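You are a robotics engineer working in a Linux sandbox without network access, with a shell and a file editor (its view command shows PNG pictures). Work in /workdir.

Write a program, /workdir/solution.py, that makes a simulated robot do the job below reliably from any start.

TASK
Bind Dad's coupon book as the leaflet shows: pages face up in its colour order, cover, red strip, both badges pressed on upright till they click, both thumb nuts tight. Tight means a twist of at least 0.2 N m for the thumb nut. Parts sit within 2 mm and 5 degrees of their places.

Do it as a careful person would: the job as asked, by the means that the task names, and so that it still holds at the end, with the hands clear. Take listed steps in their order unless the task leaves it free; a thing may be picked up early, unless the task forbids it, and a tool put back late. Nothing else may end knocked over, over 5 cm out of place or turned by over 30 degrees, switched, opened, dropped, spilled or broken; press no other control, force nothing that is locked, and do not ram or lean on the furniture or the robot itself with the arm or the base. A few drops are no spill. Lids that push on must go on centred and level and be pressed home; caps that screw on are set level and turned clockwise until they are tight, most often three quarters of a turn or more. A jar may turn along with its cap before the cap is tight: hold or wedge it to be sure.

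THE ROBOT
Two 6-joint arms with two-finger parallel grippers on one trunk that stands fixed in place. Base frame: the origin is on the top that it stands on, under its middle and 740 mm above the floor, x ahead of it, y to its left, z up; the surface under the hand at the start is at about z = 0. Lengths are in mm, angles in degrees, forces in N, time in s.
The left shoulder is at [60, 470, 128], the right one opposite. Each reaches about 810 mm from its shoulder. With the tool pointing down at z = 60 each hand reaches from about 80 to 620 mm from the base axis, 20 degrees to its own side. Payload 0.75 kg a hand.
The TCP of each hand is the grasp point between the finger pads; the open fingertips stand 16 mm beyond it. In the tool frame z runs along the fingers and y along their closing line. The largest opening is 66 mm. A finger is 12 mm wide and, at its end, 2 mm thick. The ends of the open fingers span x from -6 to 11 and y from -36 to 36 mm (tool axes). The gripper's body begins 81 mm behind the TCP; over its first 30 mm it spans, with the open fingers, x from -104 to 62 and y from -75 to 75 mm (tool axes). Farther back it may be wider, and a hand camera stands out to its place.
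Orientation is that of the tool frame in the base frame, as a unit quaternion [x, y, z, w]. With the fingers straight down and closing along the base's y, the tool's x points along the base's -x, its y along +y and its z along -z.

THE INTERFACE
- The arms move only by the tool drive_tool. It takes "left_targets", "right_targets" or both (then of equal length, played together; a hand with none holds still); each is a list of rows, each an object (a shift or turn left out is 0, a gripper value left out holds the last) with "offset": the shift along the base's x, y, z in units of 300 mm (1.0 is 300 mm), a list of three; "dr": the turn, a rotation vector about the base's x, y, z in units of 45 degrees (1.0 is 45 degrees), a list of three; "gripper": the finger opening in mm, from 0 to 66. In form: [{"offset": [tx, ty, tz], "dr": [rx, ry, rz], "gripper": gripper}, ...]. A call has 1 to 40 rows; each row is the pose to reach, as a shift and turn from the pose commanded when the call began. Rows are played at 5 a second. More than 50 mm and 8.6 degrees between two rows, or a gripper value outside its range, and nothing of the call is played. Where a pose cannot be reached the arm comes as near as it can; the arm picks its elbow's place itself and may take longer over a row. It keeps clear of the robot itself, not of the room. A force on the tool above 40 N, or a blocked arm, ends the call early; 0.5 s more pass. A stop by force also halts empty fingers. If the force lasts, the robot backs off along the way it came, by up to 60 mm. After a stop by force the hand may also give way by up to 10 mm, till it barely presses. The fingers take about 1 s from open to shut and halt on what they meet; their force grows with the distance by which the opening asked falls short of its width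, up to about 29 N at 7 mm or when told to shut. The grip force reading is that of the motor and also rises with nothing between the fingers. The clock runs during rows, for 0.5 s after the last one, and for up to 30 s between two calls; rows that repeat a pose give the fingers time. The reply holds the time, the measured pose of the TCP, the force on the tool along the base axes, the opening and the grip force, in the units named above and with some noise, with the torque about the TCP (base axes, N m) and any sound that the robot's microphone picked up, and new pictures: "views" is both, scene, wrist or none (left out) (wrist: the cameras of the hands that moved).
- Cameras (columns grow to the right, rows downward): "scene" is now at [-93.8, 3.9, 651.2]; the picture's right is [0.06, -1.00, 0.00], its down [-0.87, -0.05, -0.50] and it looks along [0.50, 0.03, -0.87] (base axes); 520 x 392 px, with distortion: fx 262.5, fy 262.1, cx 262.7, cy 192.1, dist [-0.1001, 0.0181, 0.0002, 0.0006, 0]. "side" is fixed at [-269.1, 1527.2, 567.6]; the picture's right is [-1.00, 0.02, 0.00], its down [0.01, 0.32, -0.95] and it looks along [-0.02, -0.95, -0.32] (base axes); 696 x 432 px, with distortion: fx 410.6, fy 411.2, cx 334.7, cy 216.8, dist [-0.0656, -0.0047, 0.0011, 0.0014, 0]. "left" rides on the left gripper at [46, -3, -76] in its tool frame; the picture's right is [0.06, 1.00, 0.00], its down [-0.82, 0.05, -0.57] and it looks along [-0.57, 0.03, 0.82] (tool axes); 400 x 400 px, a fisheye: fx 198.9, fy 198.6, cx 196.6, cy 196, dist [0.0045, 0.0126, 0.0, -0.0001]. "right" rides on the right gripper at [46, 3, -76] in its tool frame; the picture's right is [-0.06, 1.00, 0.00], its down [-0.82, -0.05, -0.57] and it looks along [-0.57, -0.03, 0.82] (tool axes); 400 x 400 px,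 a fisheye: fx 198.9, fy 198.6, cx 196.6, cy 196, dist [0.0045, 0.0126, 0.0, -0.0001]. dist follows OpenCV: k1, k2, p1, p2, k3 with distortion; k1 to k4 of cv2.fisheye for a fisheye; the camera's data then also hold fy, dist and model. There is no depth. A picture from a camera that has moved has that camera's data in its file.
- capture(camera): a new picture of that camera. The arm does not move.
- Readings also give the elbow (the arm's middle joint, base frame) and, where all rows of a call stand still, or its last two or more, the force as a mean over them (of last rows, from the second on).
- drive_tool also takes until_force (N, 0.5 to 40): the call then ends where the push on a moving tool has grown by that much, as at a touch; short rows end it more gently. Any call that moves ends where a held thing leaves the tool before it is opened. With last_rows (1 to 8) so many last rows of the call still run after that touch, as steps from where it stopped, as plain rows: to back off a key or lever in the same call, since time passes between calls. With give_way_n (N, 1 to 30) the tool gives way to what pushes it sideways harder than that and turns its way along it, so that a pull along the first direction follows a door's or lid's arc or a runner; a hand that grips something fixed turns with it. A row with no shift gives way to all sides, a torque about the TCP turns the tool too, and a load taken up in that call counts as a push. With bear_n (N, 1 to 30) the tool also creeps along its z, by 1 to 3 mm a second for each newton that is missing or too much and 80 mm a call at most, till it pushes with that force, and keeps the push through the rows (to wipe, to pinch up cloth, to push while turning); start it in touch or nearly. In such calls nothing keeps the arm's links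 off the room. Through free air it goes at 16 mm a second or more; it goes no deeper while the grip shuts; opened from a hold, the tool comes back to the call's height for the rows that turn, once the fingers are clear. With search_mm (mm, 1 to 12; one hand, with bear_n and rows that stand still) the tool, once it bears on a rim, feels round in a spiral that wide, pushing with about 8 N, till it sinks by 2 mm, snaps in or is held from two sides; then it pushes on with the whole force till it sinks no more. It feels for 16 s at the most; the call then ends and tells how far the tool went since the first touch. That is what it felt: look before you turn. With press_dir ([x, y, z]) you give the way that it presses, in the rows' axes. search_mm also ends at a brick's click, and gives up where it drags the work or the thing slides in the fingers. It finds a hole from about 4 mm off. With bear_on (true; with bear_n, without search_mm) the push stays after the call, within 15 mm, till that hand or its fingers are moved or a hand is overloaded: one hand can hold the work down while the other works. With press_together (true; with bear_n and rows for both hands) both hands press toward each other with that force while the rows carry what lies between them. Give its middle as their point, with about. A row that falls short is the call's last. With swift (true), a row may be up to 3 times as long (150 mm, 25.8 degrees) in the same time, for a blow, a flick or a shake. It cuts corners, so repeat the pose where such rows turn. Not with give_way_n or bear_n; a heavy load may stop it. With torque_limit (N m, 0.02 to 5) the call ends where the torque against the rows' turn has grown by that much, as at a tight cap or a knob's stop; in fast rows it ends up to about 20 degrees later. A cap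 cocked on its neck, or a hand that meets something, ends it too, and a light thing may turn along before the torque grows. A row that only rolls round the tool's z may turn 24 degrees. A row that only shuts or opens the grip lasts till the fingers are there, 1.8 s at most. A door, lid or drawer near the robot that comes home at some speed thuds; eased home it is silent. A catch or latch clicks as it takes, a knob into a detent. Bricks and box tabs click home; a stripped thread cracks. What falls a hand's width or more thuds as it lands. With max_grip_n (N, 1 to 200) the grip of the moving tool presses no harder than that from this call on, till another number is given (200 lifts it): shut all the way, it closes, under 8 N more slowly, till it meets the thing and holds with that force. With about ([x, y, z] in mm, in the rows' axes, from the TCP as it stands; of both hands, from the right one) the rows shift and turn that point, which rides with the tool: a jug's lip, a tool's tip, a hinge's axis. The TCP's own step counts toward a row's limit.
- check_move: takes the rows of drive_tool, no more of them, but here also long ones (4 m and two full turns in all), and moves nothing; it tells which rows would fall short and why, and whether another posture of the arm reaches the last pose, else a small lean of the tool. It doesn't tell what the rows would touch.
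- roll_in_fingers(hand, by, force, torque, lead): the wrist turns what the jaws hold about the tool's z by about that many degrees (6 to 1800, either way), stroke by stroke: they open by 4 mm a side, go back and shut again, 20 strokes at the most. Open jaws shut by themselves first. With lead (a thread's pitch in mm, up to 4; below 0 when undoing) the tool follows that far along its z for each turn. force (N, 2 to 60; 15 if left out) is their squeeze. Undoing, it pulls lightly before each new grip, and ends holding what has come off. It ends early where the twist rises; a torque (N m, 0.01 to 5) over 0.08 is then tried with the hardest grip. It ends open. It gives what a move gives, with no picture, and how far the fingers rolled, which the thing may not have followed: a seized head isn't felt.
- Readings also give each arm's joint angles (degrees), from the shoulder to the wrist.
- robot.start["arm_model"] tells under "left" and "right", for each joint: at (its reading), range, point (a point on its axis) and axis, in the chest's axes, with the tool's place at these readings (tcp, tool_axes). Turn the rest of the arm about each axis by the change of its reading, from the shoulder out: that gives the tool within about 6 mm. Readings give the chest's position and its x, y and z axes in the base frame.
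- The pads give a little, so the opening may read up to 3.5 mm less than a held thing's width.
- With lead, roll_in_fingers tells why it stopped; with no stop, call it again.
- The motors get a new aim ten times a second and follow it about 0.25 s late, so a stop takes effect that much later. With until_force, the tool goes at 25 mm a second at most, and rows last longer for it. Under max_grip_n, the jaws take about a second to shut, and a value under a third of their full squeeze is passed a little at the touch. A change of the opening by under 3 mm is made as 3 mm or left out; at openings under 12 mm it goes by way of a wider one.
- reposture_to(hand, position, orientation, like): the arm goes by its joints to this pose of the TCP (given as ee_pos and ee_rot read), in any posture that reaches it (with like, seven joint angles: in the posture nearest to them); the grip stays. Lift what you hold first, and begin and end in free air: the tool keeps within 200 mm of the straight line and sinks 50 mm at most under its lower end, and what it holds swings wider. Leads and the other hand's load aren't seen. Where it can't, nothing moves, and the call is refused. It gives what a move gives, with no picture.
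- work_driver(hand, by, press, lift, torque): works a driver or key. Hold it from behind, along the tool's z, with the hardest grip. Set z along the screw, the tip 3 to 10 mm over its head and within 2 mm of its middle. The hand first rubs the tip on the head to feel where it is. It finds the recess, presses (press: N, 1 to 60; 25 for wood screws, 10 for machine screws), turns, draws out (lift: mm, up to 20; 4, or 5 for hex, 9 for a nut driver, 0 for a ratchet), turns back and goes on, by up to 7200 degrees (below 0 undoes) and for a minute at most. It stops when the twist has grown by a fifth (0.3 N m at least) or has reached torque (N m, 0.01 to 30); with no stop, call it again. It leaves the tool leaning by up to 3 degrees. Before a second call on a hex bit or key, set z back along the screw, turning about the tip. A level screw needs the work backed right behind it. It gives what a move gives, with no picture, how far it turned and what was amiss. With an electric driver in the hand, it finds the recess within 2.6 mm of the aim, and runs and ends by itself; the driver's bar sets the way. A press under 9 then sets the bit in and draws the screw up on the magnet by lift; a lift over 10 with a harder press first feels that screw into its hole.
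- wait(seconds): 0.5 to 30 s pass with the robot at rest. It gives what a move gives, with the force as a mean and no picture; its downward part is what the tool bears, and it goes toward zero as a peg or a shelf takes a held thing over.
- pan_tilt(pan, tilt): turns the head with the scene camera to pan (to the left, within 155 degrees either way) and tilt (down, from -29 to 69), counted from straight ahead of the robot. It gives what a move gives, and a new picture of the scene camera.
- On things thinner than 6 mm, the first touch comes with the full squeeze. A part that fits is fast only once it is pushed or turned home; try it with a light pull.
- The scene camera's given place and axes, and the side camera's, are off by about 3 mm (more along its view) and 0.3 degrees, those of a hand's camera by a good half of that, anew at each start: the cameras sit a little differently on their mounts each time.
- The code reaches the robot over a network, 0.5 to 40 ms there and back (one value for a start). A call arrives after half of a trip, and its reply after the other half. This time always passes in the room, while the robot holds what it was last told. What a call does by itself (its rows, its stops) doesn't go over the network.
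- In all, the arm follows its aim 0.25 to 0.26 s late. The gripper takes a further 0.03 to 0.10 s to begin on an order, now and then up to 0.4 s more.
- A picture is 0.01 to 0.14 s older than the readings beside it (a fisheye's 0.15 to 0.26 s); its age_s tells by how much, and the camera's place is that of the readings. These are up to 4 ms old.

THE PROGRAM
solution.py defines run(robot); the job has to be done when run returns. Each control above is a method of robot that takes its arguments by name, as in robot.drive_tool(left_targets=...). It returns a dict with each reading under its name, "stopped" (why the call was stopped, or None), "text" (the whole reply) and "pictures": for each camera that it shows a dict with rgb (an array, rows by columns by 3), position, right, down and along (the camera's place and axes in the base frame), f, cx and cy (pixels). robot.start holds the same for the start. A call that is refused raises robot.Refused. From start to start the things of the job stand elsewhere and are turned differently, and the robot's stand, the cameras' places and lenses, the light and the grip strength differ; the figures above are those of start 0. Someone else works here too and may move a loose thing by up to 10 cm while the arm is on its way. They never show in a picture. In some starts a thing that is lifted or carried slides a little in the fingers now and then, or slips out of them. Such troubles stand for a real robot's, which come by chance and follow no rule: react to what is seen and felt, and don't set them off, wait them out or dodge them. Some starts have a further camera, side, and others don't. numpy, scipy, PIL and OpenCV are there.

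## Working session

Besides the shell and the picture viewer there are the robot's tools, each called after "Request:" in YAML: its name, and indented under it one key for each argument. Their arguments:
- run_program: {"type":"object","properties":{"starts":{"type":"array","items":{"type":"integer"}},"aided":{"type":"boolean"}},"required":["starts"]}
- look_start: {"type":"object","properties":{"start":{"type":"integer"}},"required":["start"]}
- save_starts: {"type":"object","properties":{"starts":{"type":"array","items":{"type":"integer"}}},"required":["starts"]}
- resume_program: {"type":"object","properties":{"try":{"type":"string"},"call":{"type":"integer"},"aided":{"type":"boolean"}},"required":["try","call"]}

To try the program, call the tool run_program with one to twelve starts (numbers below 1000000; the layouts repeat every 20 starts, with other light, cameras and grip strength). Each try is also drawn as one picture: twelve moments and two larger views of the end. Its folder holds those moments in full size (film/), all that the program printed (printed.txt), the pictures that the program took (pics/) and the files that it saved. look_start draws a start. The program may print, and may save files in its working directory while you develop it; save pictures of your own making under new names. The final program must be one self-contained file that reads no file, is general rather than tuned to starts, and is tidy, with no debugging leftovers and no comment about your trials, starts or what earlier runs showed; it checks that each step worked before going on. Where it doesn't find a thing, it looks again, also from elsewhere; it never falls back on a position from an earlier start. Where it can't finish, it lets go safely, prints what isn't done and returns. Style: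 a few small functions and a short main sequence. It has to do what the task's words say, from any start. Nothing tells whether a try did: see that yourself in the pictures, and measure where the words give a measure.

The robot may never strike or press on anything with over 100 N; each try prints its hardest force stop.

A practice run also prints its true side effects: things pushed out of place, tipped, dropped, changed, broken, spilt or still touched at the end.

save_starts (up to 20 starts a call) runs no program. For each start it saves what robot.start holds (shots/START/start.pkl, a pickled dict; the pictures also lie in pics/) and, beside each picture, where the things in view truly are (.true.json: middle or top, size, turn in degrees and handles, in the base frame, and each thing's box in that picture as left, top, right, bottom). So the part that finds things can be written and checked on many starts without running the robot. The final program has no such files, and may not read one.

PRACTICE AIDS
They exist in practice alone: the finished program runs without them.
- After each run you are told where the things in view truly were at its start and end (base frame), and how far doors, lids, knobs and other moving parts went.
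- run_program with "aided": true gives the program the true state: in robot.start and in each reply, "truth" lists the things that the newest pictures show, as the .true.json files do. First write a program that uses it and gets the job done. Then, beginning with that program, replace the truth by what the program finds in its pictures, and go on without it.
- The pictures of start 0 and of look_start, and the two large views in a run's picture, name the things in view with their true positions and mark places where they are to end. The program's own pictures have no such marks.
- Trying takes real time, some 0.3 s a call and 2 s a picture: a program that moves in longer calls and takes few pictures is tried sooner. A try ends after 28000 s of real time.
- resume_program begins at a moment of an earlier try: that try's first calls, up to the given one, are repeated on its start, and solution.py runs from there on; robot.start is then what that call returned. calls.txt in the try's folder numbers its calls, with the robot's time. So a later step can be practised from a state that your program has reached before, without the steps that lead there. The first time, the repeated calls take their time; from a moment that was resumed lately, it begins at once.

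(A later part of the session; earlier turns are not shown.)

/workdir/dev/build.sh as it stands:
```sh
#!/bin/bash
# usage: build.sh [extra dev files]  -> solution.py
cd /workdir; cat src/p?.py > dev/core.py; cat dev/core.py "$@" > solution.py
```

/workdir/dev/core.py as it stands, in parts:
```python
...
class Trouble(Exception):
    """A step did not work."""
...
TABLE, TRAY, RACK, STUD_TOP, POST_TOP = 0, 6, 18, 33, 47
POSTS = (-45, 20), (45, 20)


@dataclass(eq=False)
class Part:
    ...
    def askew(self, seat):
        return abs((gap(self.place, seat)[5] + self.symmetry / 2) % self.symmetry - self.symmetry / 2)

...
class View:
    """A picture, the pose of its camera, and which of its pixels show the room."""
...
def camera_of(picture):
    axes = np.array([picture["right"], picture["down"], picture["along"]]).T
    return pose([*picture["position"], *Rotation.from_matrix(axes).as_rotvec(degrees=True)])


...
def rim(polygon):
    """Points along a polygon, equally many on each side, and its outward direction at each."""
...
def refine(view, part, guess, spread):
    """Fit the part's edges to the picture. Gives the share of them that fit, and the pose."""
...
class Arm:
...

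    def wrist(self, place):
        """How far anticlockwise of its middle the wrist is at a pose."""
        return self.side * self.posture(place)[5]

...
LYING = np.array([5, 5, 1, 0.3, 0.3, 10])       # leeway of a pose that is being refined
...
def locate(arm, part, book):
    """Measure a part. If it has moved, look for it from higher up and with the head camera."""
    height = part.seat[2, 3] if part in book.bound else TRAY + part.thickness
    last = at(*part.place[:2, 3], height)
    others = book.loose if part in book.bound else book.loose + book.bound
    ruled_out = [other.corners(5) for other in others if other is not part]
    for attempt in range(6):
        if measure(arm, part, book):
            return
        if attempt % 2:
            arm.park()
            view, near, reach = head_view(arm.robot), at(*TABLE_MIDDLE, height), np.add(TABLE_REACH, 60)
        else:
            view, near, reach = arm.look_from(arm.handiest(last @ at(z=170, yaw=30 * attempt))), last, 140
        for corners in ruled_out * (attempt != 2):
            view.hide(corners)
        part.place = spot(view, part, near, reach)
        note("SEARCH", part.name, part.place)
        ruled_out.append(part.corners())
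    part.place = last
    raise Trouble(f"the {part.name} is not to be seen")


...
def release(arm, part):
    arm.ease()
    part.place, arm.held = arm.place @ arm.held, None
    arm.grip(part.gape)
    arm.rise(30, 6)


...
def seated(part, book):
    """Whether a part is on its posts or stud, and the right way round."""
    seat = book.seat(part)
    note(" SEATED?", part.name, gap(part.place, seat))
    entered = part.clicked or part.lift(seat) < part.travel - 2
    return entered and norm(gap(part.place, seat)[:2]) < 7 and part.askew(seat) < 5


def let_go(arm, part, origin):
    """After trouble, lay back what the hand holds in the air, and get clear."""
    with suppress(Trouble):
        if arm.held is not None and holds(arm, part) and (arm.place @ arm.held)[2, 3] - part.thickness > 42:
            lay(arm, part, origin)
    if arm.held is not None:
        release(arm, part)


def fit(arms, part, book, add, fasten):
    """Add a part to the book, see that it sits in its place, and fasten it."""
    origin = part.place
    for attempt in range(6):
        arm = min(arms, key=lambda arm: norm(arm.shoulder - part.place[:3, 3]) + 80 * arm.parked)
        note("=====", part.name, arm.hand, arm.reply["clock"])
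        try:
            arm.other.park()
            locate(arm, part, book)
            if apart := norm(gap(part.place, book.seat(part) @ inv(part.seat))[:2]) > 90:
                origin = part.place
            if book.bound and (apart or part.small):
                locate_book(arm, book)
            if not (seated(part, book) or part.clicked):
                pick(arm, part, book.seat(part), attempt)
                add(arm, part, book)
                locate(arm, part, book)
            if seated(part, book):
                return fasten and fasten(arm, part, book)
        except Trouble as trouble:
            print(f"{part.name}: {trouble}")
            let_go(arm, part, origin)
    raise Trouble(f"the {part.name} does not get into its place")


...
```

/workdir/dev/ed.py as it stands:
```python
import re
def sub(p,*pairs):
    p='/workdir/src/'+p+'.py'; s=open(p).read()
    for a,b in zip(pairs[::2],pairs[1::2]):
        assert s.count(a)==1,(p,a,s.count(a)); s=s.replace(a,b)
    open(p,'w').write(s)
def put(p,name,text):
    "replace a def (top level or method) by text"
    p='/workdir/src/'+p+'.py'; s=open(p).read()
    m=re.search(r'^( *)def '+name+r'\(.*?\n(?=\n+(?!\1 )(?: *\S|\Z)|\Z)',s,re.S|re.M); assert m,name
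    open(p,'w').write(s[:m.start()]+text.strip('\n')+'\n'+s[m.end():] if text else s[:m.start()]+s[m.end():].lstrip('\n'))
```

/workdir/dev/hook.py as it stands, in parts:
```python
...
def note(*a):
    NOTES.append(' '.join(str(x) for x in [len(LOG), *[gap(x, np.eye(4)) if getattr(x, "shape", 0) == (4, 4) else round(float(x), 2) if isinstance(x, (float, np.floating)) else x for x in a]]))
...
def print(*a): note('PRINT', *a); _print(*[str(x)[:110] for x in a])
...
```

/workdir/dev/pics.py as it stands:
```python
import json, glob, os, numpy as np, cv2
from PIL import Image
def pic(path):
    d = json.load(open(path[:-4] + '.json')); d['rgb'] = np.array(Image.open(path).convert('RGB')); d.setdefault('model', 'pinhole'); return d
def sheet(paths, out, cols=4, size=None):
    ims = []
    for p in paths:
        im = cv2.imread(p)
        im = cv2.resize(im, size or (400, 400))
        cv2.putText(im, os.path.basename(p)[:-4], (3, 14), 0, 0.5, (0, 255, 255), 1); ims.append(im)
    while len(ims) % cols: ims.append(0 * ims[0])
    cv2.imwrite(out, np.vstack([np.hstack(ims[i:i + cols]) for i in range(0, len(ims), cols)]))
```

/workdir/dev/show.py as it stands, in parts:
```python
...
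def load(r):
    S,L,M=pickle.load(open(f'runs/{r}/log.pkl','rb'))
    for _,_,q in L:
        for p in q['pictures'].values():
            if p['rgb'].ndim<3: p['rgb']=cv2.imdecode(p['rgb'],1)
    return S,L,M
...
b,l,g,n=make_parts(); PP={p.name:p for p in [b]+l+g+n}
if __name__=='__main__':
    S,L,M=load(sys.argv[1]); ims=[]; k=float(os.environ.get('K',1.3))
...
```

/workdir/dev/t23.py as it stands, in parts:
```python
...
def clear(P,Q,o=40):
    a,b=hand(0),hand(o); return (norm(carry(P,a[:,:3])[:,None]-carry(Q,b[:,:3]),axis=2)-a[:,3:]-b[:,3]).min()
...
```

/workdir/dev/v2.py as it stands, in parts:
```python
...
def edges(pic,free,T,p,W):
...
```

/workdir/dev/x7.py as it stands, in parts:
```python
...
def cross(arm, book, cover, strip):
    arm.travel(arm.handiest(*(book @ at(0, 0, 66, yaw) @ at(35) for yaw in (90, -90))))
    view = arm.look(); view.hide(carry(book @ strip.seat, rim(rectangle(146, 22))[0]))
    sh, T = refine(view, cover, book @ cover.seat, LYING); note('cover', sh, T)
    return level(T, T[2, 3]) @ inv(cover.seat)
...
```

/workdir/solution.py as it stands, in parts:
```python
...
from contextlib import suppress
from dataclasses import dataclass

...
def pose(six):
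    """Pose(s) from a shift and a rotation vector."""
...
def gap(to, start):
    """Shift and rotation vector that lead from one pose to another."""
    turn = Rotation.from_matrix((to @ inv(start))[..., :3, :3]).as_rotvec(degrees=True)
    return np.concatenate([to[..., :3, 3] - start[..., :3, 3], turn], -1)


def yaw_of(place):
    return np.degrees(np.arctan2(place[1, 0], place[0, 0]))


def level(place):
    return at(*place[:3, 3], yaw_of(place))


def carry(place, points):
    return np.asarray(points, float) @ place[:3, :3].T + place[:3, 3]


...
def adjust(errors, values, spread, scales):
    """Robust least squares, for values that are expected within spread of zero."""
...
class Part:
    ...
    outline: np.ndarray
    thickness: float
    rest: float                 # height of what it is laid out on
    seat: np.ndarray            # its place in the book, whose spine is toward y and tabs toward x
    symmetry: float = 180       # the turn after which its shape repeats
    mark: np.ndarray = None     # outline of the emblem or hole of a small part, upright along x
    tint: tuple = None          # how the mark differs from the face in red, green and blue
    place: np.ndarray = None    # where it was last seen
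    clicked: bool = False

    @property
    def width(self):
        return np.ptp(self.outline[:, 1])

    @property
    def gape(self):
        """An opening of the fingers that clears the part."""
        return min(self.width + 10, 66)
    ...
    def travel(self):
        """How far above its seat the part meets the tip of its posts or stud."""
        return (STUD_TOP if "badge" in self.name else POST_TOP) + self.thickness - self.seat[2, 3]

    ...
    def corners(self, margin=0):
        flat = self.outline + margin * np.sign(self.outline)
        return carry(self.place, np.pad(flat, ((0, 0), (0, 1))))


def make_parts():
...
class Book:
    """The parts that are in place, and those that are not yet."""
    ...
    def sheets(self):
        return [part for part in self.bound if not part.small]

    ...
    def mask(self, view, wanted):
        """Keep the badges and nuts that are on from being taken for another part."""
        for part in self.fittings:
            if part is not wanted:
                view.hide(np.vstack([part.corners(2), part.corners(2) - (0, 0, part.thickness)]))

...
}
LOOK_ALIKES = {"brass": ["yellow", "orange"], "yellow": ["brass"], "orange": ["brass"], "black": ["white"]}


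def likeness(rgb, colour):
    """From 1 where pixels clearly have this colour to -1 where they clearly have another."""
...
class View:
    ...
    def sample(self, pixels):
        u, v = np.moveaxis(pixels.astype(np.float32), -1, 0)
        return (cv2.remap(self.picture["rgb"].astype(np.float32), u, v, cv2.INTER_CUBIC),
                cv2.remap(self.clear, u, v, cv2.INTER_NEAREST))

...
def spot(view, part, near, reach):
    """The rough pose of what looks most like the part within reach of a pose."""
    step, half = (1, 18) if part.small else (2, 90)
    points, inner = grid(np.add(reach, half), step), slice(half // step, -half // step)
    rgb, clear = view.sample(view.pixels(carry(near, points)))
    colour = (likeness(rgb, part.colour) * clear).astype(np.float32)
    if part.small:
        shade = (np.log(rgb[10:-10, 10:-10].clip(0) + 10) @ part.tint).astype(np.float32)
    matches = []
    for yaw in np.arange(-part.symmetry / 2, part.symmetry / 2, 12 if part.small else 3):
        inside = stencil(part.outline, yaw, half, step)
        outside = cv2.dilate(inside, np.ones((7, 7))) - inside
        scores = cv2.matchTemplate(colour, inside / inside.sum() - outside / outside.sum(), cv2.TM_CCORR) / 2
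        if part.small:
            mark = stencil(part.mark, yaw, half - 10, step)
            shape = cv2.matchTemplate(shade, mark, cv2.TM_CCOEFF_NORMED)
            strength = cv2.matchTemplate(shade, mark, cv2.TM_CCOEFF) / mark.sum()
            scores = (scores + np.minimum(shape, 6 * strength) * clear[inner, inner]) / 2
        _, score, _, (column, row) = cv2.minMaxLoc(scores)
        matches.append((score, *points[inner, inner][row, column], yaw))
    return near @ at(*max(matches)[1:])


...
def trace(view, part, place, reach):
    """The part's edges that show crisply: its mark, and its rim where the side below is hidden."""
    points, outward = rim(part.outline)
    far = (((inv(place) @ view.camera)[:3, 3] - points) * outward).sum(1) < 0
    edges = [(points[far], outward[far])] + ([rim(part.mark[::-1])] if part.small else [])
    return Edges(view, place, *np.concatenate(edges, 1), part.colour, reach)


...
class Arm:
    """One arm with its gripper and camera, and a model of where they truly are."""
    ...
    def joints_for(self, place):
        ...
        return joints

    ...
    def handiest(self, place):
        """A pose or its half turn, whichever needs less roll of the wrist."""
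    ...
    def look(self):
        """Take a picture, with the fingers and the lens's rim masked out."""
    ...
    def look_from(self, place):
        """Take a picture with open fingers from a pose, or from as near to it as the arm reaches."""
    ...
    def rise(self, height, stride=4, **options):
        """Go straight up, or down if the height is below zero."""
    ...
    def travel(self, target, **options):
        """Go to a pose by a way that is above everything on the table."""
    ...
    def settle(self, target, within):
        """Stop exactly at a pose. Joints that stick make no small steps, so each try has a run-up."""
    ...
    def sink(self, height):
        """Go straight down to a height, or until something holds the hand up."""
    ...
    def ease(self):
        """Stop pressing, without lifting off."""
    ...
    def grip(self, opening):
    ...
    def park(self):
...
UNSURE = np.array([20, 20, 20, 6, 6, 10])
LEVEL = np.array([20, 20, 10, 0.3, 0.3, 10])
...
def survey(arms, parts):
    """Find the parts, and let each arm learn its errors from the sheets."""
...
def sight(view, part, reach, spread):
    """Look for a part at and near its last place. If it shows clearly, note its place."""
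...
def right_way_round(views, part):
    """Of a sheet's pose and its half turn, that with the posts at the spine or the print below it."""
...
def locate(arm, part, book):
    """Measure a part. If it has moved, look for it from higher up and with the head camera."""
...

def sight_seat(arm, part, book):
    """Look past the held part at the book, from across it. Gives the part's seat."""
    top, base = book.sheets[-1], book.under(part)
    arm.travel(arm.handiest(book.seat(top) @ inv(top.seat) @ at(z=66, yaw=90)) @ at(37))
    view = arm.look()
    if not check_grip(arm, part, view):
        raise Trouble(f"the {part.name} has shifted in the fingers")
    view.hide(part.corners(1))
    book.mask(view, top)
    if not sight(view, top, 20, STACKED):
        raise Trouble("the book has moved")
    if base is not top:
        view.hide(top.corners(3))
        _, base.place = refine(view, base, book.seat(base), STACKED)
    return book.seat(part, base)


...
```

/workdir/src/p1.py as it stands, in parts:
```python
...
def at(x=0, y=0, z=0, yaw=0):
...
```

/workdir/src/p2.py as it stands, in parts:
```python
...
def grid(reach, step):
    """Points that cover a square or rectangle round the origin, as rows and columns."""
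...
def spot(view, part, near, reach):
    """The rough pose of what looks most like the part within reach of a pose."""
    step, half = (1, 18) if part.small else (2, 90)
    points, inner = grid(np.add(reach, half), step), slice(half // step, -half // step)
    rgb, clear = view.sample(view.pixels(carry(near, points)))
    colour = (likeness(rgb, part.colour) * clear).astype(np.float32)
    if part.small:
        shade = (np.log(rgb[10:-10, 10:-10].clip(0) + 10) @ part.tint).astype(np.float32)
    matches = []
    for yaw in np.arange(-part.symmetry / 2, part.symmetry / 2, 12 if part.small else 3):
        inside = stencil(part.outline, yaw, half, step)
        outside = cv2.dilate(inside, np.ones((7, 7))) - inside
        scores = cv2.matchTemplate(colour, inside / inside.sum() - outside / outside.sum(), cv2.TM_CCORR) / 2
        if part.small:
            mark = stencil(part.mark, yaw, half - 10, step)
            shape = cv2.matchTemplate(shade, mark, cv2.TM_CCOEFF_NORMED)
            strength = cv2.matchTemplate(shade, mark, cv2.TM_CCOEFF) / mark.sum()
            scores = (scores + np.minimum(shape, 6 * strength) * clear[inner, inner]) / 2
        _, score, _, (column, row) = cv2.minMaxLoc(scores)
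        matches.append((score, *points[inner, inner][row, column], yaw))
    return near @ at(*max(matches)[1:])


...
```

```bash
cd /workdir && PYTHONPATH=$PYTHONPATH:dev python3 - <<'EOF'
from ed import *
sub('p2', """        outside = cv2.dilate(inside, np.ones((7, 7))) - inside
        scores = cv2.matchTemplate(colour, inside / inside.sum() - outside / outside.sum(), cv2.TM_CCORR) / 2
""", """        beside = (cv2.dilate(inside, np.ones((13, 13))) - inside) * (grid(half, step) @ at(yaw=yaw)[:3, 1] > 0)
        scores = np.minimum(*(cv2.matchTemplate(colour, inside / inside.sum() - side / side.sum(), cv2.TM_CCORR)
                              for side in (beside, np.flip(beside)))) / 2
""")
EOF
grep -h "measured.*nut" runs/031*/notes.txt | awk '{print $6, $9, $10}' | tr -d '[]' | awk '{z=($2>0 && $2<70)?$2:$3; printf "%s %.1f\n", (z>35?"post":"loose"), $1}' | sort | uniq -c; grep -h "measured.*badge" runs/031*/notes.txt | awk '{printf "%.1f\n", $5}' | sort | uniq -c;  grep -h "measured.*nut" runs/031_start60/notes.txt | head -20; python3 - <<'EOF'
import pickle
s=pickle.load(open('shots/0/start.pkl','rb')); m=s['arm_model']['right']
for k,v in m.items(): print(k,v)
EOF
```

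```text
      1 loose 0.8
      4 loose 0.9
     21 loose 1.0
      4 post 0.8
     15 post 0.9
     75 post 1.0
      3 0.9
    108 1.0
428  measured first thumb nut 1.0 [ 168.72 -263.49   13.86] -2.15 [-0. -0.]
469  measured first thumb nut 0.99 [276.95  -9.93  52.52] 177.48 [-0.01 -0.  ]
561  measured first thumb nut 0.99 [276.41 -11.1   50.33] -179.49 [ 0.   -0.01]
652  measured first thumb nut 1.0 [278.11 -13.75  48.54] 177.6 [-0.   -0.01]
730  measured first thumb nut 0.99 [278.71 -16.37  48.88] 94.07 [ 0.01 -0.01]
752  measured first thumb nut 0.97 [285.61  -6.62  47.98] 79.82 [0. 0.]
783  measured first thumb nut 0.94 [286.15  -6.98  47.8 ] 65.59 [0.   0.01]
807  measured second thumb nut 0.98 [ 350.71 -119.19   19.58] -1.77 [ 0. -0.]
842  measured second thumb nut 0.99 [197.54 -15.88  52.44] -171.73 [-0.02 -0.01]
936  measured second thumb nut 1.0 [197.5  -14.09  50.14] -168.54 [-0.  0.]
1028  measured second thumb nut 1.0 [197.21 -12.79  48.9 ] -167.52 [ 0.   -0.01]
1103  measured second thumb nut 0.97 [196.35 -12.09  46.99] 177.33 [-0.01  0.  ]
at [62.24, 30.11, 0.0, 43.15, 0.06, 107.83, 61.97]
range [[-175.0, 175.0], [-104.0, 70.0], [0.0, 0.0], [2.0, 178.0], [-175.0, 175.0], [-105.0, 126.0], [-175.0, 175.0]]
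point [[60.0, -470.0, -48.0], [60.0, -470.0, 0.0], [60.0, -470.0, 0.0], [154.1, -291.2, 229.7], [243.3, -121.8, 287.3], [287.9, -37.0, 316.1], [286.9, -38.7, 211.4]]
axis [[0.0, 0.0, 1.0], [-0.8849, 0.4657, 0.0], [0.0, 0.0, 0.0], [-0.8849, 0.4657, 0.0], [0.446, 0.8474, 0.2881], [-0.8851, 0.4655, 0.0011], [-0.0098, -0.0162, -0.9998]]
slides [False, False, False, False, False, False, False]
tcp [286.0, -40.3, 116.4]
tool_axes [[-1.0, -0.0042, 0.009], [-0.0043, 0.9999, -0.0162], [-0.009, -0.0162, -0.9998]]
```

```bash
cd /workdir && PYTHONPATH=$PYTHONPATH:dev python3 - <<'EOF'
from ed import *
sub('p1', 'from dataclasses import dataclass', 'from dataclasses import dataclass, replace',
"""    clicked: bool = False
""", """    upset: bool = False         # it does not lie face up, and its place is only that of its middle
    clicked: bool = False
""",
'''        """Keep the badges and nuts that are on from being taken for another part."""
        for part in self.fittings:
''', '''        """Keep what is on top of the book from being taken for another part."""
        for part in self.fittings + [top for top in self.sheets[-1:] if top.colour == wanted.colour]:
''')
sub('p2', '''    rgb, clear = view.sample(view.pixels(carry(near, points)))
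    colour = (likeness''', '''    rgb, clear = view.sample(view.pixels(carry(near, points)))
    clear[carry(near, points)[..., 0] > FARTHEST] = 0
    colour = (likeness''',
'''LOOK_ALIKES = {"brass": ["yellow", "orange"], "yellow": ["brass"], "orange": ["brass"], "black": ["white"]}
''', '''LOOK_ALIKES = {"brass": ["yellow", "orange"], "yellow": ["brass"], "orange": ["brass"], "black": ["white"]}
FARTHEST = 515      # what shows beyond the hands' reach is the leaflet, with its pictures of the parts
''')
put('p4', 'measure', '''
def glimpse(views, part):
    """Look for a small part by its colour alone. If it shows in all views alike, note its middle."""
    plain, last = replace(part, tint=(0, 0, 0), symmetry=1), at(*part.place[:3, 3])
    pixels = [view.pixels(spot(view, plain, last, 60)[:3, 3]) for view in views]

    def misses(shift):
        return np.ravel([view.pixels(last[:3, 3] + shift) for view in views]) - np.ravel(pixels)

    place = last @ at(*adjust(misses, np.zeros(3), (60, 60, 5), (50, 20, 10, 5, 5)))
    samples = [view.sample(view.pixels(carry(place, grid(7, 1)))) for view in views]
    note("  glimpse", part.name, place[:3, 3], misses((place - last)[:3, 3]), np.array([(likeness(rgb, part.colour) * clear).mean() for rgb, clear in samples]))
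    part.upset = np.mean([likeness(rgb, part.colour) * clear for rgb, clear in samples]) > 0.3
    if part.upset:
        part.place = place
    return part.upset


def measure(arm, part, book):
    """Measure a part's pose in two views that cross. Tells whether it was near its last place."""
    spread, views, sightings = LEVEL if part.small else UNSURE, [], []
    for yaw, shift in (90, 35), (0, 10), (45, 25), (135, 0):
        part.place = level(part.place)
        views.append(view := arm.look_from(arm.handiest(part.place @ at(yaw=yaw)) @ at(shift, 0, 55)))
        book.mask(view, part)
        if sight(view, part, 60, spread):
            sightings = sightings[-1:] + [trace(view, part, part.place, 2)]
        if len(sightings) == 2:
            def misses(six):
                return np.concatenate([edges.misses(part.place @ pose(six)) for edges in sightings])
            change = adjust(misses, np.zeros(6), spread, (10, 5, 2, 1, 0.5))
            note(" measured", part.name, np.mean(abs(misses(change)) < 1), (part.place @ pose(change))[:3, 3], yaw_of(part.place @ pose(change)), (part.place @ pose(change))[2, :2] * 57.3)
            if np.mean(abs(misses(change)) < 1) > (0.75 if part.small else 0.6):
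                part.place, part.upset = part.place @ pose(change), False
                if np.ptp(part.corners()[:, 2]) < 4:
                    part.place = level(part.place)
                if not part.small:
                    part.place = right_way_round([edges.view for edges in sightings], part)
                return True
    return part.small and glimpse(views, part)
''')
sub('p5', '''def sight_seat(''', '''def tumble(arm, part):
    """Take an upset part, lean the hand over, and set it down on the free table beside the trunk."""
    site = at(40, 200 * arm.side, part.width / 2)
    roomy = norm(gap(part.place, site)[:2]) < 45
    take, leave = (pose([0, 0, 0, 0, lean, 0]) @ at(z=-3) for lean in (38 * roomy, -52))
    arm.travel(part.place @ take @ at(z=30), gripper=45)
    glimpse([arm.look()], part)
    arm.settle(at(z=18) @ part.place @ take, 1.5)
    arm.sink(part.place[2, 3] - 2)
    arm.ease()
    arm.grip(0)
    note(" took", part.name, arm.opening, gap(arm.place, part.place), arm.push)
    arm.travel(at(z=15) @ site @ leave)
    arm.sink(site[2, 3] - 2)
    arm.ease()
    note(" left", part.name, arm.opening, gap(arm.place, site), arm.push, arm.joints)
    arm.grip(45)
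    arm.rise(30, 6)
    part.place = site


def sight_seat(''')
EOF
cat > dev/x1.py <<'EOF'


def tell(arm, part):
    key = 'thumb nut' if 'nut' in part.name else part.name
    T = [t for t in arm.reply.get('truth') or [] if t['name'] == key] if isinstance(arm.reply.get('truth'), list) else [t for t in arm.reply['truth']['things'] if t['name'] == key]
    T.sort(key=lambda t: norm(np.array(t['centre']) - part.place[:3, 3]))
    note('TRUTH', part.name, part.upset, part.place[:3, 3], [{k: t[k] for k in ('centre', 'tilt', 'yaw') if k in t} for t in T[:1]])
def run(robot):
    left, right = arms = Arm(robot, "left"), Arm(robot, "right")
    left.other, right.other = right, left
    board, leaves, badges, nuts = make_parts()
    loose = [board, *leaves, *badges, *nuts]
    survey(arms, loose)
    book = Book(loose)
    for part, arm in (nuts[0], right), (badges[0], left):
        try:
            for k in range(6):
                locate(arm, part, book); tell(arm, part)
                if not part.upset: part.place = at(*part.place[:3, 3]) @ at(z=-part.thickness / 2)
                tumble(arm, part)
        except Trouble as t: note('TROUBLE', t)
        arm.park()
EOF
dev/build.sh dev/x1.py dev/hook.py; PYTHONPATH=$PYTHONPATH:. python3 - <<'EOF'
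import pickle, solution as S
from solution import *
class R: start = pickle.load(open('shots/0/start.pkl','rb'))
for h in 'left','right':
    a = Arm(R, h)
    for lean in 38, 0, -52:
        print(h, lean, a.joints_for(at(40, 200*a.side, 12) @ pose([0,0,0,0,lean,0])))
EOF
for s in $(seq 0 19); do ls shots/$s/pics/*side.png 2>/dev/null; done
```

```text
left 38 [ 67.3    8.72 132.38  39.91  62.39  40.78]
left 0 [ 94.21  -2.   134.35   0.06  47.66  94.12]
left -52 [125.12  19.74 125.12 -41.61  75.93 150.92]
right 38 [ 67.28   8.73 132.4   39.91  62.38  40.76]
right 0 [ 94.19  -2.   134.37   0.06  47.64  94.1 ]
right -52 [125.12  19.73 125.13 -41.62  75.93 150.92]
shots/0/pics/000_side.png
shots/1/pics/000_side.png
shots/2/pics/000_side.png
shots/3/pics/000_side.png
shots/4/pics/000_side.png
shots/5/pics/000_side.png
shots/6/pics/000_side.png
shots/7/pics/000_side.png
shots/8/pics/000_side.png
shots/9/pics/000_side.png
shots/10/pics/000_side.png
shots/11/pics/000_side.png
shots/12/pics/000_side.png
shots/13/pics/000_side.png
shots/14/pics/000_side.png
shots/15/pics/000_side.png
shots/16/pics/000_side.png
shots/17/pics/000_side.png
shots/18/pics/000_side.png
shots/19/pics/000_side.png
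```

Request:
run_program:
  starts: [91]
  aided: true

```text
start 91: the program ran to its end; ended at 604 s after 256 calls; force stops 0; side effects: none; picture: runs/033_start91/film.png
truly, at the start (base frame, mm): book back board middle [297.0, -17.0, 23.0], turned -172.0 degrees; coupon page middle [340.0, 357.0, 20.0], turned -87.0 degrees; coupon page middle [384.0, 220.0, 20.0], turned 3.0 degrees; coupon page middle [445.0, -331.0, 20.0], turned -90.0 degrees; coupon page middle [250.0, 352.0, 20.0], turned -87.0 degrees; coupon page middle [265.0, -331.0, 20.0], turned -90.0 degrees; coupon page middle [430.0, 362.0, 20.0], turned -87.0 degrees; book front board middle [355.0, -325.0, 22.0], turned -90.0 degrees; spine strip middle [355.0, -218.0, 21.0], turned 0.0 degrees; star badge middle [248.0, 213.0, 11.0], turned -87.0 degrees; thumb nut middle [292.0, -167.0, 13.0], turned 168.0 degrees; heart badge middle [455.0, -167.0, 11.0], turned -90.0 degrees; thumb nut middle [350.0, -167.0, 13.0], turned -90.0 degrees; page tray middle [343.0, 313.0, 9.0], turned -87.0 degrees; cover tray middle [355.0, -280.0, 9.0], turned -90.0 degrees; coupon book leaflet middle [621.0, 4.0, 133.0], turned -89.0 degrees
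truly, at the end (base frame, mm): book back board middle [297.0, -17.0, 23.0], turned -172.0 degrees; coupon page middle [343.0, 361.0, 20.0], turned -88.0 degrees; coupon page middle [385.0, 224.0, 20.0], turned 2.0 degrees; coupon page middle [445.0, -331.0, 20.0], turned -90.0 degrees; coupon page middle [253.0, 358.0, 20.0], turned -88.0 degrees; coupon page middle [265.0, -331.0, 20.0], turned -90.0 degrees; coupon page middle [433.0, 365.0, 20.0], turned -88.0 degrees; book front board middle [355.0, -325.0, 22.0], turned -90.0 degrees; spine strip middle [355.0, -218.0, 21.0], turned 0.0 degrees; star badge middle [42.0, 200.0, 11.0], turned -87.0 degrees; thumb nut middle [292.0, -167.0, 13.0], turned 168.0 degrees; heart badge middle [455.0, -167.0, 11.0], turned -90.0 degrees; thumb nut middle [44.0, -202.0, 7.0], turned -113.0 degrees; page tray middle [345.0, 317.0, 9.0], turned -88.0 degrees; cover tray middle [355.0, -280.0, 9.0], turned -90.0 degrees; red t-shirt middle [629.0, 410.0, 35.0], its own corners (two of the hem, then the upper outer ends) [[548.0, 415.0, 2.0], [624.0, 433.0, 1.0], [645.0, 312.0, 1.0], [568.0, 483.0, 3.0]], the middle of its top edge [721.0, 357.0, 2.0], 17% lying open
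```

```bash
cd /workdir && grep -v "settle\|sink\|scene\| see " runs/033_start91/notes.txt | cut -c1-190
```

```text
17 cal left 25 1167 0.9 [ 1.61  2.01  1.69  0.   -0.25 -0.05 -0.86  0.07  0.5   2.15  0.88 -2.03 -0.01  0.15 -0.03  0.01  0.05  0.   -0.42  1.45  0.35 -0.34  0.06  0.02]
33 cal right 25 1298 0.98 [ 0.98 -0.09 -2.71 -0.05 -0.07  0.09  1.29  0.24 -0.74 -2.49  1.8  -0.86 -0.02  0.04  0.01 -0.03 -0.1  -0.01  0.06  0.47 -0.98 -0.26  0.13  0.05]
38  measured first thumb nut 1.0 [ 345.21 -165.21   22.17] -7.6 [0.   0.01]
38 TRUTH first thumb nut False [ 345.21 -165.21   22.17] [{'centre': [350.0, -167.0, 13.0], 'tilt': 0, 'yaw': -90.0}]
40   glimpse first thumb nut [ 348.21 -165.21   15.18] [-0. -0.] [1.]
46  took first thumb nut 24.8 [-0.78 -0.08 -3.06 -0.27  0.01 -0.09] 2.9
49  left first thumb nut 24.8 [  1.25  -1.79  -1.26   0.09 -51.59   0.32] 4.0 [123.92  18.68 126.43 -38.94  73.79 151.43]
55  measured first thumb nut 1.0 [  49.33 -201.56   12.95] -2.1 [0.01 0.01]
55 TRUTH first thumb nut False [  49.33 -201.56   12.95] [{'centre': [54.0, -201.0, 7.0], 'tilt': 0, 'yaw': -89.0}]
57   glimpse first thumb nut [  46.33 -202.56    5.95] [0. 0.] [0.98]
62  took first thumb nut 24.8 [-0.96 -2.07 -2.35 -0.11 37.68 -0.46] 2.8
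64  left first thumb nut 24.8 [  2.03  -3.68  -1.13  -0.76 -51.76   1.14] 4.3 [123.91  18.68 126.55 -38.7   74.04 150.37]
74   glimpse first thumb nut [  37.  -200.    12.8] [-0.  0.  0. -0. -0.  0. -0. -0.] [0.62 0.97 0.56 0.91]
74 TRUTH first thumb nut True [  37.  -200.    12.8] [{'centre': [44.0, -199.0, 12.0], 'tilt': 90, 'yaw': -91.0}]
76   glimpse first thumb nut [  36.  -200.    12.8] [0. 0.] [0.82]
82  took first thumb nut 22.9 [-1.02 -1.18 -1.14 -0.24 37.69 -0.01] 4.2
84  left first thumb nut 22.9 [  0.11  -2.53  -0.75  -1.   -52.03   1.6 ] 3.9 [124.15  19.04 126.01 -38.62  74.51 149.89]
90  measured first thumb nut 0.95 [  39.53 -205.24    9.32] -4.3 [0.01 0.  ]
90 TRUTH first thumb nut False [  39.53 -205.24    9.32] [{'centre': [44.0, -204.0, 7.0], 'tilt': 180, 'yaw': -113.0}]
92   glimpse first thumb nut [  37.53 -205.24    2.32] [0. 0.] [0.97]
98    ease [2.7, 1.8, 3.0] [  35.51 -205.05    1.73]
99  took first thumb nut 22.9 [-2.3   0.07 -0.6  -0.19 38.18 -0.42] 1.7
101  left first thumb nut 22.9 [  0.77  -4.25  -2.16  -1.49 -51.77   1.49] 3.4 [123.96  19.07 126.17 -38.23  74.3  149.69]
107  measured first thumb nut 1.0 [  19.88 -204.58   13.76] -0.84 [0.01 0.  ]
107 TRUTH first thumb nut False [  19.88 -204.58   13.76] [{'centre': [25.0, -203.0, 7.0], 'tilt': 0, 'yaw': -67.0}]
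109   glimpse first thumb nut [  17.89 -204.58    6.76] [0. 0.] [0.98]
115  took first thumb nut 22.9 [-1.31 -0.34 -2.66 -0.03 37.93 -0.14] 4.0
117  left first thumb nut 22.9 [  0.81  -4.14  -1.62  -1.99 -51.53   1.49] 3.1 [123.7   19.   125.91 -37.85  74.47 149.02]
125  measured first thumb nut 0.35 [  35.48 -203.6     2.23] 2.24 [0.01 0.  ]
127  measured first thumb nut 0.28 [  35.98 -203.7   -11.25] -0.06 [ 0.   -0.01]
127   glimpse first thumb nut [  35.37 -204.29   10.96] [ 0.17  0.23 -0.55 -0.58  0.1  -0.9  -0.1  -0.47] [0.62 0.96 0.52 0.93]
127 TRUTH first thumb nut True [  35.37 -204.29   10.96] [{'centre': [42.0, -203.0, 12.0], 'tilt': 90, 'yaw': -90.0}]
129   glimpse first thumb nut [  34.37 -204.29   10.96] [0. 0.] [0.84]
135  took first thumb nut 22.9 [-1.04  0.21 -2.25 -0.1  37.62 -0.22] 3.5
137  left first thumb nut 22.9 [  1.26  -3.62  -1.65  -1.25 -51.77   1.26] 3.3 [123.87  18.97 126.19 -38.38  74.27 149.92]
144  measured star badge 0.98 [245.36 214.28  12.61] 4.11 [-0.01 -0.  ]
144 TRUTH star badge False [245.36 214.28  12.61] [{'centre': [248.0, 213.0, 11.0], 'tilt': 0, 'yaw': -87.0}]
146   glimpse star badge [246.36 214.28   8.12] [ 0. -0.] [0.02]
152    ease [-0.6, 0.6, 5.9] [245.29 215.63   7.78]
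153  took star badge 21.1 [-0.5   0.66 -0.45 -0.09 -0.29 -0.38] 3.3
156    ease [-3.1, 0.0, 5.8] [ 43.29 201.2    9.93]
156  left star badge 21.1 [  3.29   1.2   -1.07   0.34 -52.26  -0.98] 5.8 [125.73  20.48 124.71 -44.14  74.41 152.42]
162  measured star badge 0.96 [ 50.34 204.01   7.93] 5.74 [-0.01 -0.01]
162 TRUTH star badge False [ 50.34 204.01   7.93] [{'centre': [53.0, 202.0, 5.0], 'tilt': 0, 'yaw': -85.0}]
164   glimpse star badge [ 58.35 168.03   3.49] [ 0.01 -0.  ] [0.]
170    ease [0.3, 1.0, 7.0] [ 49.11 204.01   4.06]
171  took star badge 20.7 [-0.83 -0.19  0.66 -0.19 38.1   0.59] 5.9
175    ease [-2.4, -2.8, 5.9] [ 42.52 201.7   12.17]
175  left star badge 20.7 [  2.52   1.7    1.17   0.95 -52.58  -2.06] 5.9 [125.97  20.33 124.55 -44.01  75.05 151.15]
185   glimpse star badge [ 41. 205.  11.] [-0.  0.  0. -0.  0.  0. -0.  0.] [0.55 0.44 0.5  0.66]
185 TRUTH star badge True [ 41. 205.  11.] [{'centre': [43.0, 204.0, 11.0], 'tilt': 82, 'yaw': -89.0}]
187   glimpse star badge [ 38.   204.    11.01] [0. 0.] [0.51]
193  took star badge 20.4 [-1.35  0.27 -3.31  0.23 38.01  0.24] 3.4
195  left star badge 20.4 [  2.05   1.96  -1.48   0.81 -51.83  -1.22] 6.7 [125.72  20.38 124.6  -43.61  74.34 151.75]
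205   glimpse star badge [ 39.35 202.36   5.74] [ 0.36  0.62 -0.45  0.5   0.03  0.39  0.58 -0.1 ] [0.67 0.8  0.84 0.95]
205 TRUTH star badge True [ 39.35 202.36   5.74] [{'centre': [41.0, 201.0, 5.0], 'tilt': 180, 'yaw': -116.0}]
207   glimpse star badge [ 36.35 202.36   5.75] [-0.  0.] [-0.15]
213    ease [0.4, 2.7, 7.0] [ 38.18 202.55   3.93]
214  took star badge 20.4 [-1.39 -0.4  -1.75 -0.13 37.99  0.14] 6.5
217    ease [1.9, 1.2, 7.0] [ 41.6  201.49  11.83]
217  left star badge 20.4 [  1.6    1.49   0.83   0.83 -52.43  -1.82] 7.0 [126.03  20.38 124.44 -43.89  74.99 151.36]
227   glimpse star badge [ 32.91 202.56  13.1 ] [ 0.22  0.23 -0.86 -0.19  0.35  0.52  0.05  0.24] [0.4 0.6 0.6 0.4]
227 TRUTH star badge True [ 32.91 202.56  13.1 ] [{'centre': [36.0, 201.0, 11.0], 'tilt': 82, 'yaw': -88.0}]
229   glimpse star badge [ 31.91 201.56  13.11] [0. 0.] [0.55]
234  took star badge 20.4 [-1.94  1.65 -2.77  0.42 37.55  0.58] 4.0
236  left star badge 20.4 [  2.     2.99  -1.58   0.81 -52.09  -0.98] 4.0 [125.88  20.52 124.64 -43.57  74.55 152.15]
242  measured star badge 0.98 [ 39.34 203.37   7.21] 24.19 [-0.01 -0.01]
242 TRUTH star badge False [ 39.34 203.37   7.21] [{'centre': [42.0, 202.0, 5.0], 'tilt': 0, 'yaw': -66.0}]
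244   glimpse star badge [ 47.36 169.39   2.76] [ 0.01 -0.  ] [0.]
249    ease [0.5, -0.7, 8.1] [ 38.99 204.17   3.86]
250  took star badge 20.4 [ 0.3  -0.51  1.22 -0.22 37.37  0.72] 4.3
253    ease [-3.1, -2.0, 5.4] [ 41.99 202.14  12.8 ]
253  left star badge 20.4 [  1.99   2.14   1.8    0.47 -52.35  -1.46] 5.4 [126.07  20.01 124.73 -43.95  74.91 151.82]
```

```bash
cd /workdir && cat dev/show.py; cat > dev/crop.py <<'EOF'
# crop.py RUN calls... : zoomed crops round the fitted small part -> v/a.png
import sys, pickle, numpy as np, cv2
sys.path.insert(0, '/workdir/dev')
from core import *
def load(run):
    start, L, F = pickle.load(open(f'/workdir/runs/{run}/log.pkl', 'rb'))
    for _, _, r in L:
        for p in r['pictures'].values():
            if p['rgb'].ndim < 3: p['rgb'] = cv2.imdecode(p['rgb'], 1)
    return start, L, F
def view_of(d):
    return View(d['picture'], d['camera'], np.unpackbits(d['clear']).reshape(d['picture']['rgb'].shape[:2]).copy(), d['joints'])
b, l, ba, n = make_parts(); PARTS = {q.name: q for q in [b, *l, *ba, *n]}
def crop(v, part, place, label, half=32, k=5, draw=True):
    c = v.pixels(place[:3, 3]); M = np.array([[k, 0, -(c[0] - half) * k], [0, k, -(c[1] - half) * k]])
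    im = cv2.warpAffine(np.clip(v.picture['rgb'][..., ::-1] * 1.5, 0, 255).astype(np.uint8), M, (2 * half * k,) * 2, flags=cv2.INTER_CUBIC)
    if draw:
        e = trace(v, part, place, 2)
        for p, m in zip(v.pixels(carry(place, e.points)), e.misses(place)):
            cv2.circle(im, tuple((M @ [*p, 1]).round().astype(int).tolist()), 1, (0, 255, 0) if abs(m) < 1 else (0, 0, 255), -1)
    cv2.putText(im, label, (3, 14), 0, 0.5, (0, 255, 255), 1)
    return im
def tile(ims, cols, out='/workdir/v/a.png'):
    while len(ims) % cols: ims.append(0 * ims[0])
    cv2.imwrite(out, np.vstack([np.hstack(ims[i:i + cols]) for i in range(0, len(ims), cols)]))
if __name__ == '__main__':
    _, L, F = load(sys.argv[1]); ims = []
    for c in map(int, sys.argv[2:]):
        f = max((f for f in F if f[0] == c), key=lambda f: f[5][0])
        ims.append(crop(view_of(f[1]), PARTS[f[2]], f[5][1], f'{c} {f[5][0]:.2f}'))
    tile(ims, 4)
EOF
python3 dev/crop.py 033_start91 53 55 88 90 68 70 199 201 179 181 221 223
```

```text
from off import *
import sys,os
def load(r):
    S,L,M=pickle.load(open(f'runs/{r}/log.pkl','rb'))
    for _,_,q in L:
        for p in q['pictures'].values():
            if p['rgb'].ndim<3: p['rgb']=cv2.imdecode(p['rgb'],1)
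    return S,L,M
def view_of(d):
    sh=d['picture']['rgb'].shape[:2]; return View(d['picture'],d['camera'],np.unpackbits(d['clear']).reshape(sh),d['joints'])
b,l,g,n=make_parts(); PP={p.name:p for p in [b]+l+g+n}
if __name__=='__main__':
    S,L,M=load(sys.argv[1]); ims=[]; k=float(os.environ.get('K',1.3))
    for i in map(int,sys.argv[2:]):
        im=None
        while not L[i-1][2]["pictures"]: i+=1
        for m in M:
            if m[0]==i: im=draw(view_of(m[1]),PP[m[2]],m[5][1],k,im)
        if im is None: im=cv2.resize(list(L[i-1][2]['pictures'].values())[0]['rgb'],(round(400*k),)*2)
        im=im[:int(310*k)].copy(); cv2.putText(im,str(i),(5,20),0,.7,(255,255,0)); ims.append(im)
    c=min(len(ims),int(4/k)); ims+=[ims[0]*0]*(-len(ims)%c)
    save([ims[i:i+c] for i in range(0,len(ims),c)])
```

View /workdir/v/a.png

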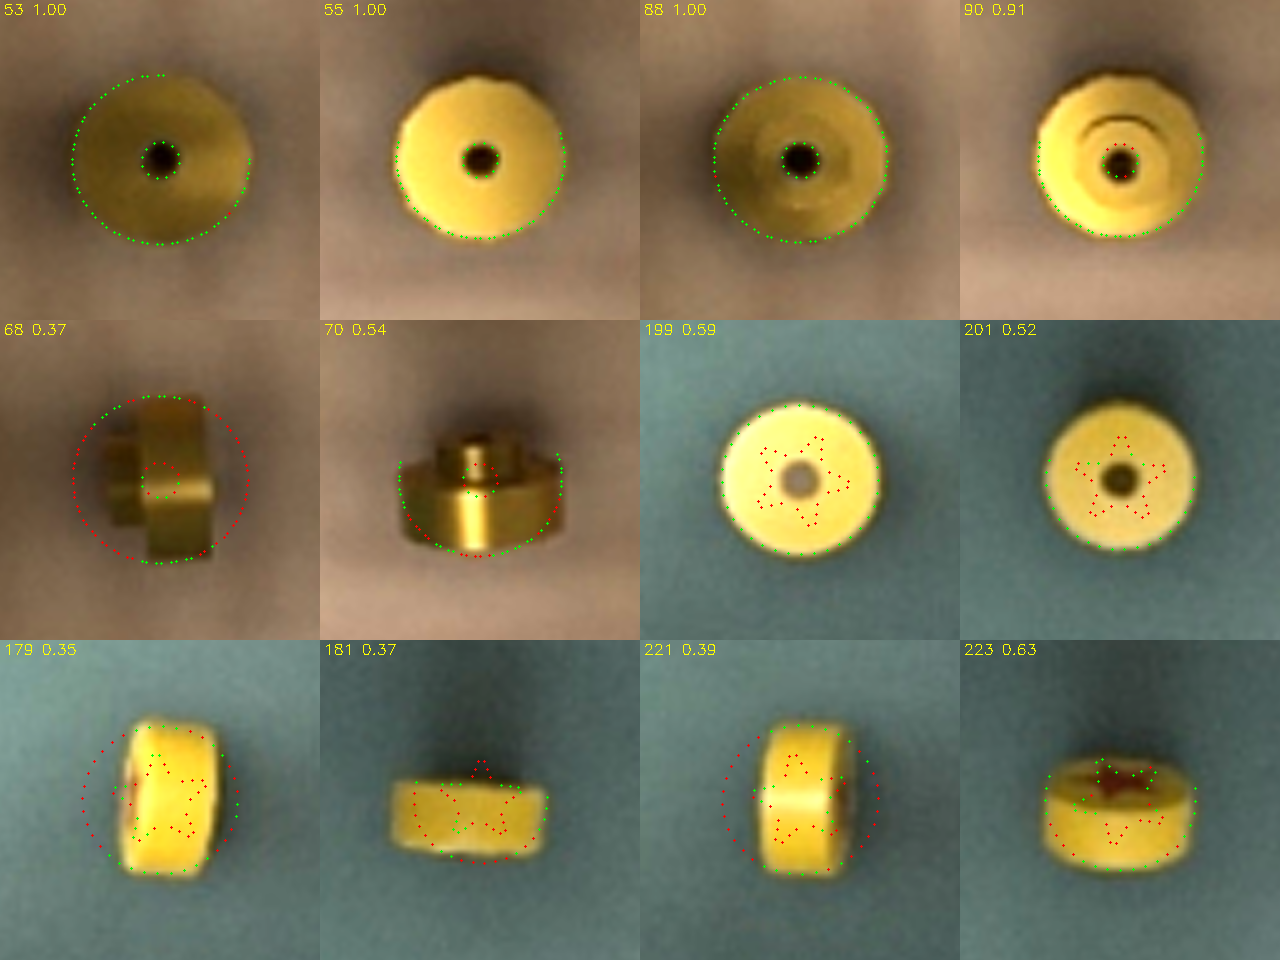

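```bash
cd /workdir && PYTHONPATH=$PYTHONPATH:dev python3 - <<'EOF'
from ed import *
sub('p4', '''    part.upset = np.mean([likeness(rgb, part.colour) * clear for rgb, clear in samples]) > 0.3
    if part.upset:
        part.place = place
    return part.upset
''', '''    if seen := np.mean([likeness(rgb, part.colour) * clear for rgb, clear in samples]) > 0.3:
        part.place, part.upset = place, True
    return seen


def hub_up(view, nut):
    """Whether a slanting view shows the dark bore of a nut above its rim."""
    _, face = refine(view, replace(nut, mark=None), nut.place, LYING)
    low, high = (view.sample(view.pixels(carry(face @ at(z=z), grid(2, 1))))[0].mean() for z in (0, HUB))
    note("  hub", low, high)
    return high < low
''',
'''                    part.place = right_way_round([edges.view for edges in sightings], part)
''', '''                    part.place = right_way_round([edges.view for edges in sightings], part)
                elif (part.colour == "brass" and part.place[2, 3] < POST_TOP - 4
                      and hub_up(arm.look_from(arm.handiest(part.place) @ at(-20, 0, 40)), part)):
                    part.place, part.upset = at(z=-HUB) @ part.place, True
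''',
'''        if measure(arm, part, book):
            return
        if attempt % 2:
''', '''        scout = arm if arm.distance(part) < 640 else arm.other
        scout.other.park()
        found = measure(scout, part, book)
        arm.other.park()
        if found:
            return
        if attempt % 2:
''')
sub('p1', 'POSTS = (-45, 20), (45, 20)\n', 'POSTS = (-45, 20), (45, 20)\nHUB = 5     # how far the hub stands out under the head of a nut\n')
sub('p3', '''    def wrist(self, place):''', '''    def distance(self, part):
        return norm(part.place[:2, 3] - self.shoulder[:2])

    def wrist(self, place):''')
sub('p5', '''    site = at(40, 200 * arm.side, part.width / 2)
    roomy = norm(gap(part.place, site)[:2]) < 45
''', '''    site = at(10, 200 * arm.side, part.width / 2)
    roomy = norm(gap(part.place, site)[:2]) < 30
''',
'''def sight_seat(''', '''def turn_up(arm, part, book):
    """Measure a part, and tumble it until it lies face up."""
    for _ in range(8):
        locate(arm, part, book)
        if not part.upset:
            return
        tumble(arm, part)
    raise Trouble(f"the {part.name} does not come face up")


def sight_seat(''',
'''        arm = min(arms, key=lambda arm: norm(arm.shoulder - part.place[:3, 3]) + 80 * arm.parked)
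''', '''        arm = min(arms, key=lambda arm: arm.distance(part) - 60 * (arm.parked and attempt > 2))
''',
'''            locate(arm, part, book)
            if apart''', '''            turn_up(arm, part, book)
            if apart''',
'''    return entered and norm(gap(part.place, seat)[:2]) < 7 and part.askew(seat) < 5
''', '''    return entered and not part.upset and norm(gap(part.place, seat)[:2]) < 7 and part.askew(seat) < 5
''',
'''    if arm.held is not None:
        release(arm, part)
''', '''    if arm.held is not None:
        release(arm, part)
        part.place[2, 3] = RACK + part.thickness
''')
EOF
dev/build.sh; PYTHONPATH=$PYTHONPATH:dev python3 - <<'EOF'
from crop import *
import core, glob
from pics import pic
np.set_printoptions(precision=2, suppress=True, linewidth=200)
core.note = lambda *a: print(*[round(float(x)) if isinstance(x, np.floating) else x for x in a], end=' | ')
for run in sorted(glob.glob('runs/031*')) + ['runs/033_start91']:
    try: _, L, F = load(run[5:])
    except Exception as e: continue
    seen = set()
    for f in F:
        if 'nut' in f[2] and f[0] not in seen and f[3][2, 3] < 25 and f[4][2] == 1:
            seen.add(f[0]); nut = PARTS[f[2]]; nut.place = f[3]
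            hub_up(view_of(f[1]), nut)
    print(run)
# table's near edge
p = pic('runs/033_start91/pics/004_scene.png'); v = View(p, camera_of(p), np.ones(p['rgb'].shape[:2], np.uint8))
rgb, clear = v.sample(v.pixels(carry(at(100, 0, 0, -90), grid((650, 300), 2))))
cv2.imwrite('v/a.png', rgb[::-1, :, ::-1].clip(0, 255).astype(np.uint8))
nut = PARTS['first thumb nut']
for k, (x, y) in {599: (260, -160), 623: (0, 0), 655: (0, 0), 686: (0, 0)}.items():
    p = pic(f'runs/032_start93/pics/{k}_right.png'); v = View(p, camera_of(p), np.ones(p['rgb'].shape[:2], np.uint8))
    c = v.camera; d = c[:3, :3] @ [0, -0.2, 1]; q = c[:3, 3] + d * (15 - c[2, 3]) / d[2]
    nut.place = spot(v, replace(nut, tint=(0, 0, 0)), at(*q), 20); nut.place = refine(v, replace(nut, mark=None), nut.place, LEVEL)[1]
    hub_up(v, nut)
EOF
```

```text
  hub 18 29 |   hub 14 27 |   hub 20 30 |   hub 17 34 | runs/031_start60
  hub 15 23 |   hub 12 22 |   hub 17 26 |   hub 11 22 | runs/031_start61
  hub 22 42 |   hub 19 52 |   hub 21 31 |   hub 18 38 | runs/031_start62
  hub 16 31 |   hub 13 30 |   hub 20 36 |   hub 14 32 | runs/031_start63
  hub 122 126 |   hub 16 21 |   hub 11 19 |   hub 18 29 |   hub 14 34 | runs/031_start64
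  hub 19 30 |   hub 14 33 |   hub 20 33 |   hub 15 34 | runs/031_start66
  hub 12 20 |   hub 9 21 | runs/031_start69
  hub 22 34 |   hub 16 38 |   hub 125 125 |   hub 19 22 |   hub 10 16 | runs/031_start70
  hub 20 30 |   hub 14 31 |   hub 39 71 |   hub 25 68 | runs/031_start74
  hub 36 73 |   hub 15 43 |   hub 21 33 |   hub 15 30 | runs/031_start76
  hub 17 26 |   hub 15 26 |   hub 22 31 |   hub 13 27 | runs/031_start77
  hub 24 35 |   hub 18 33 |   hub 21 33 |   hub 17 32 | runs/031_start79
runs/033_start91
  hub 22 15 |   hub 55 30 |   hub 58 38 |   hub 22 17 | 
```

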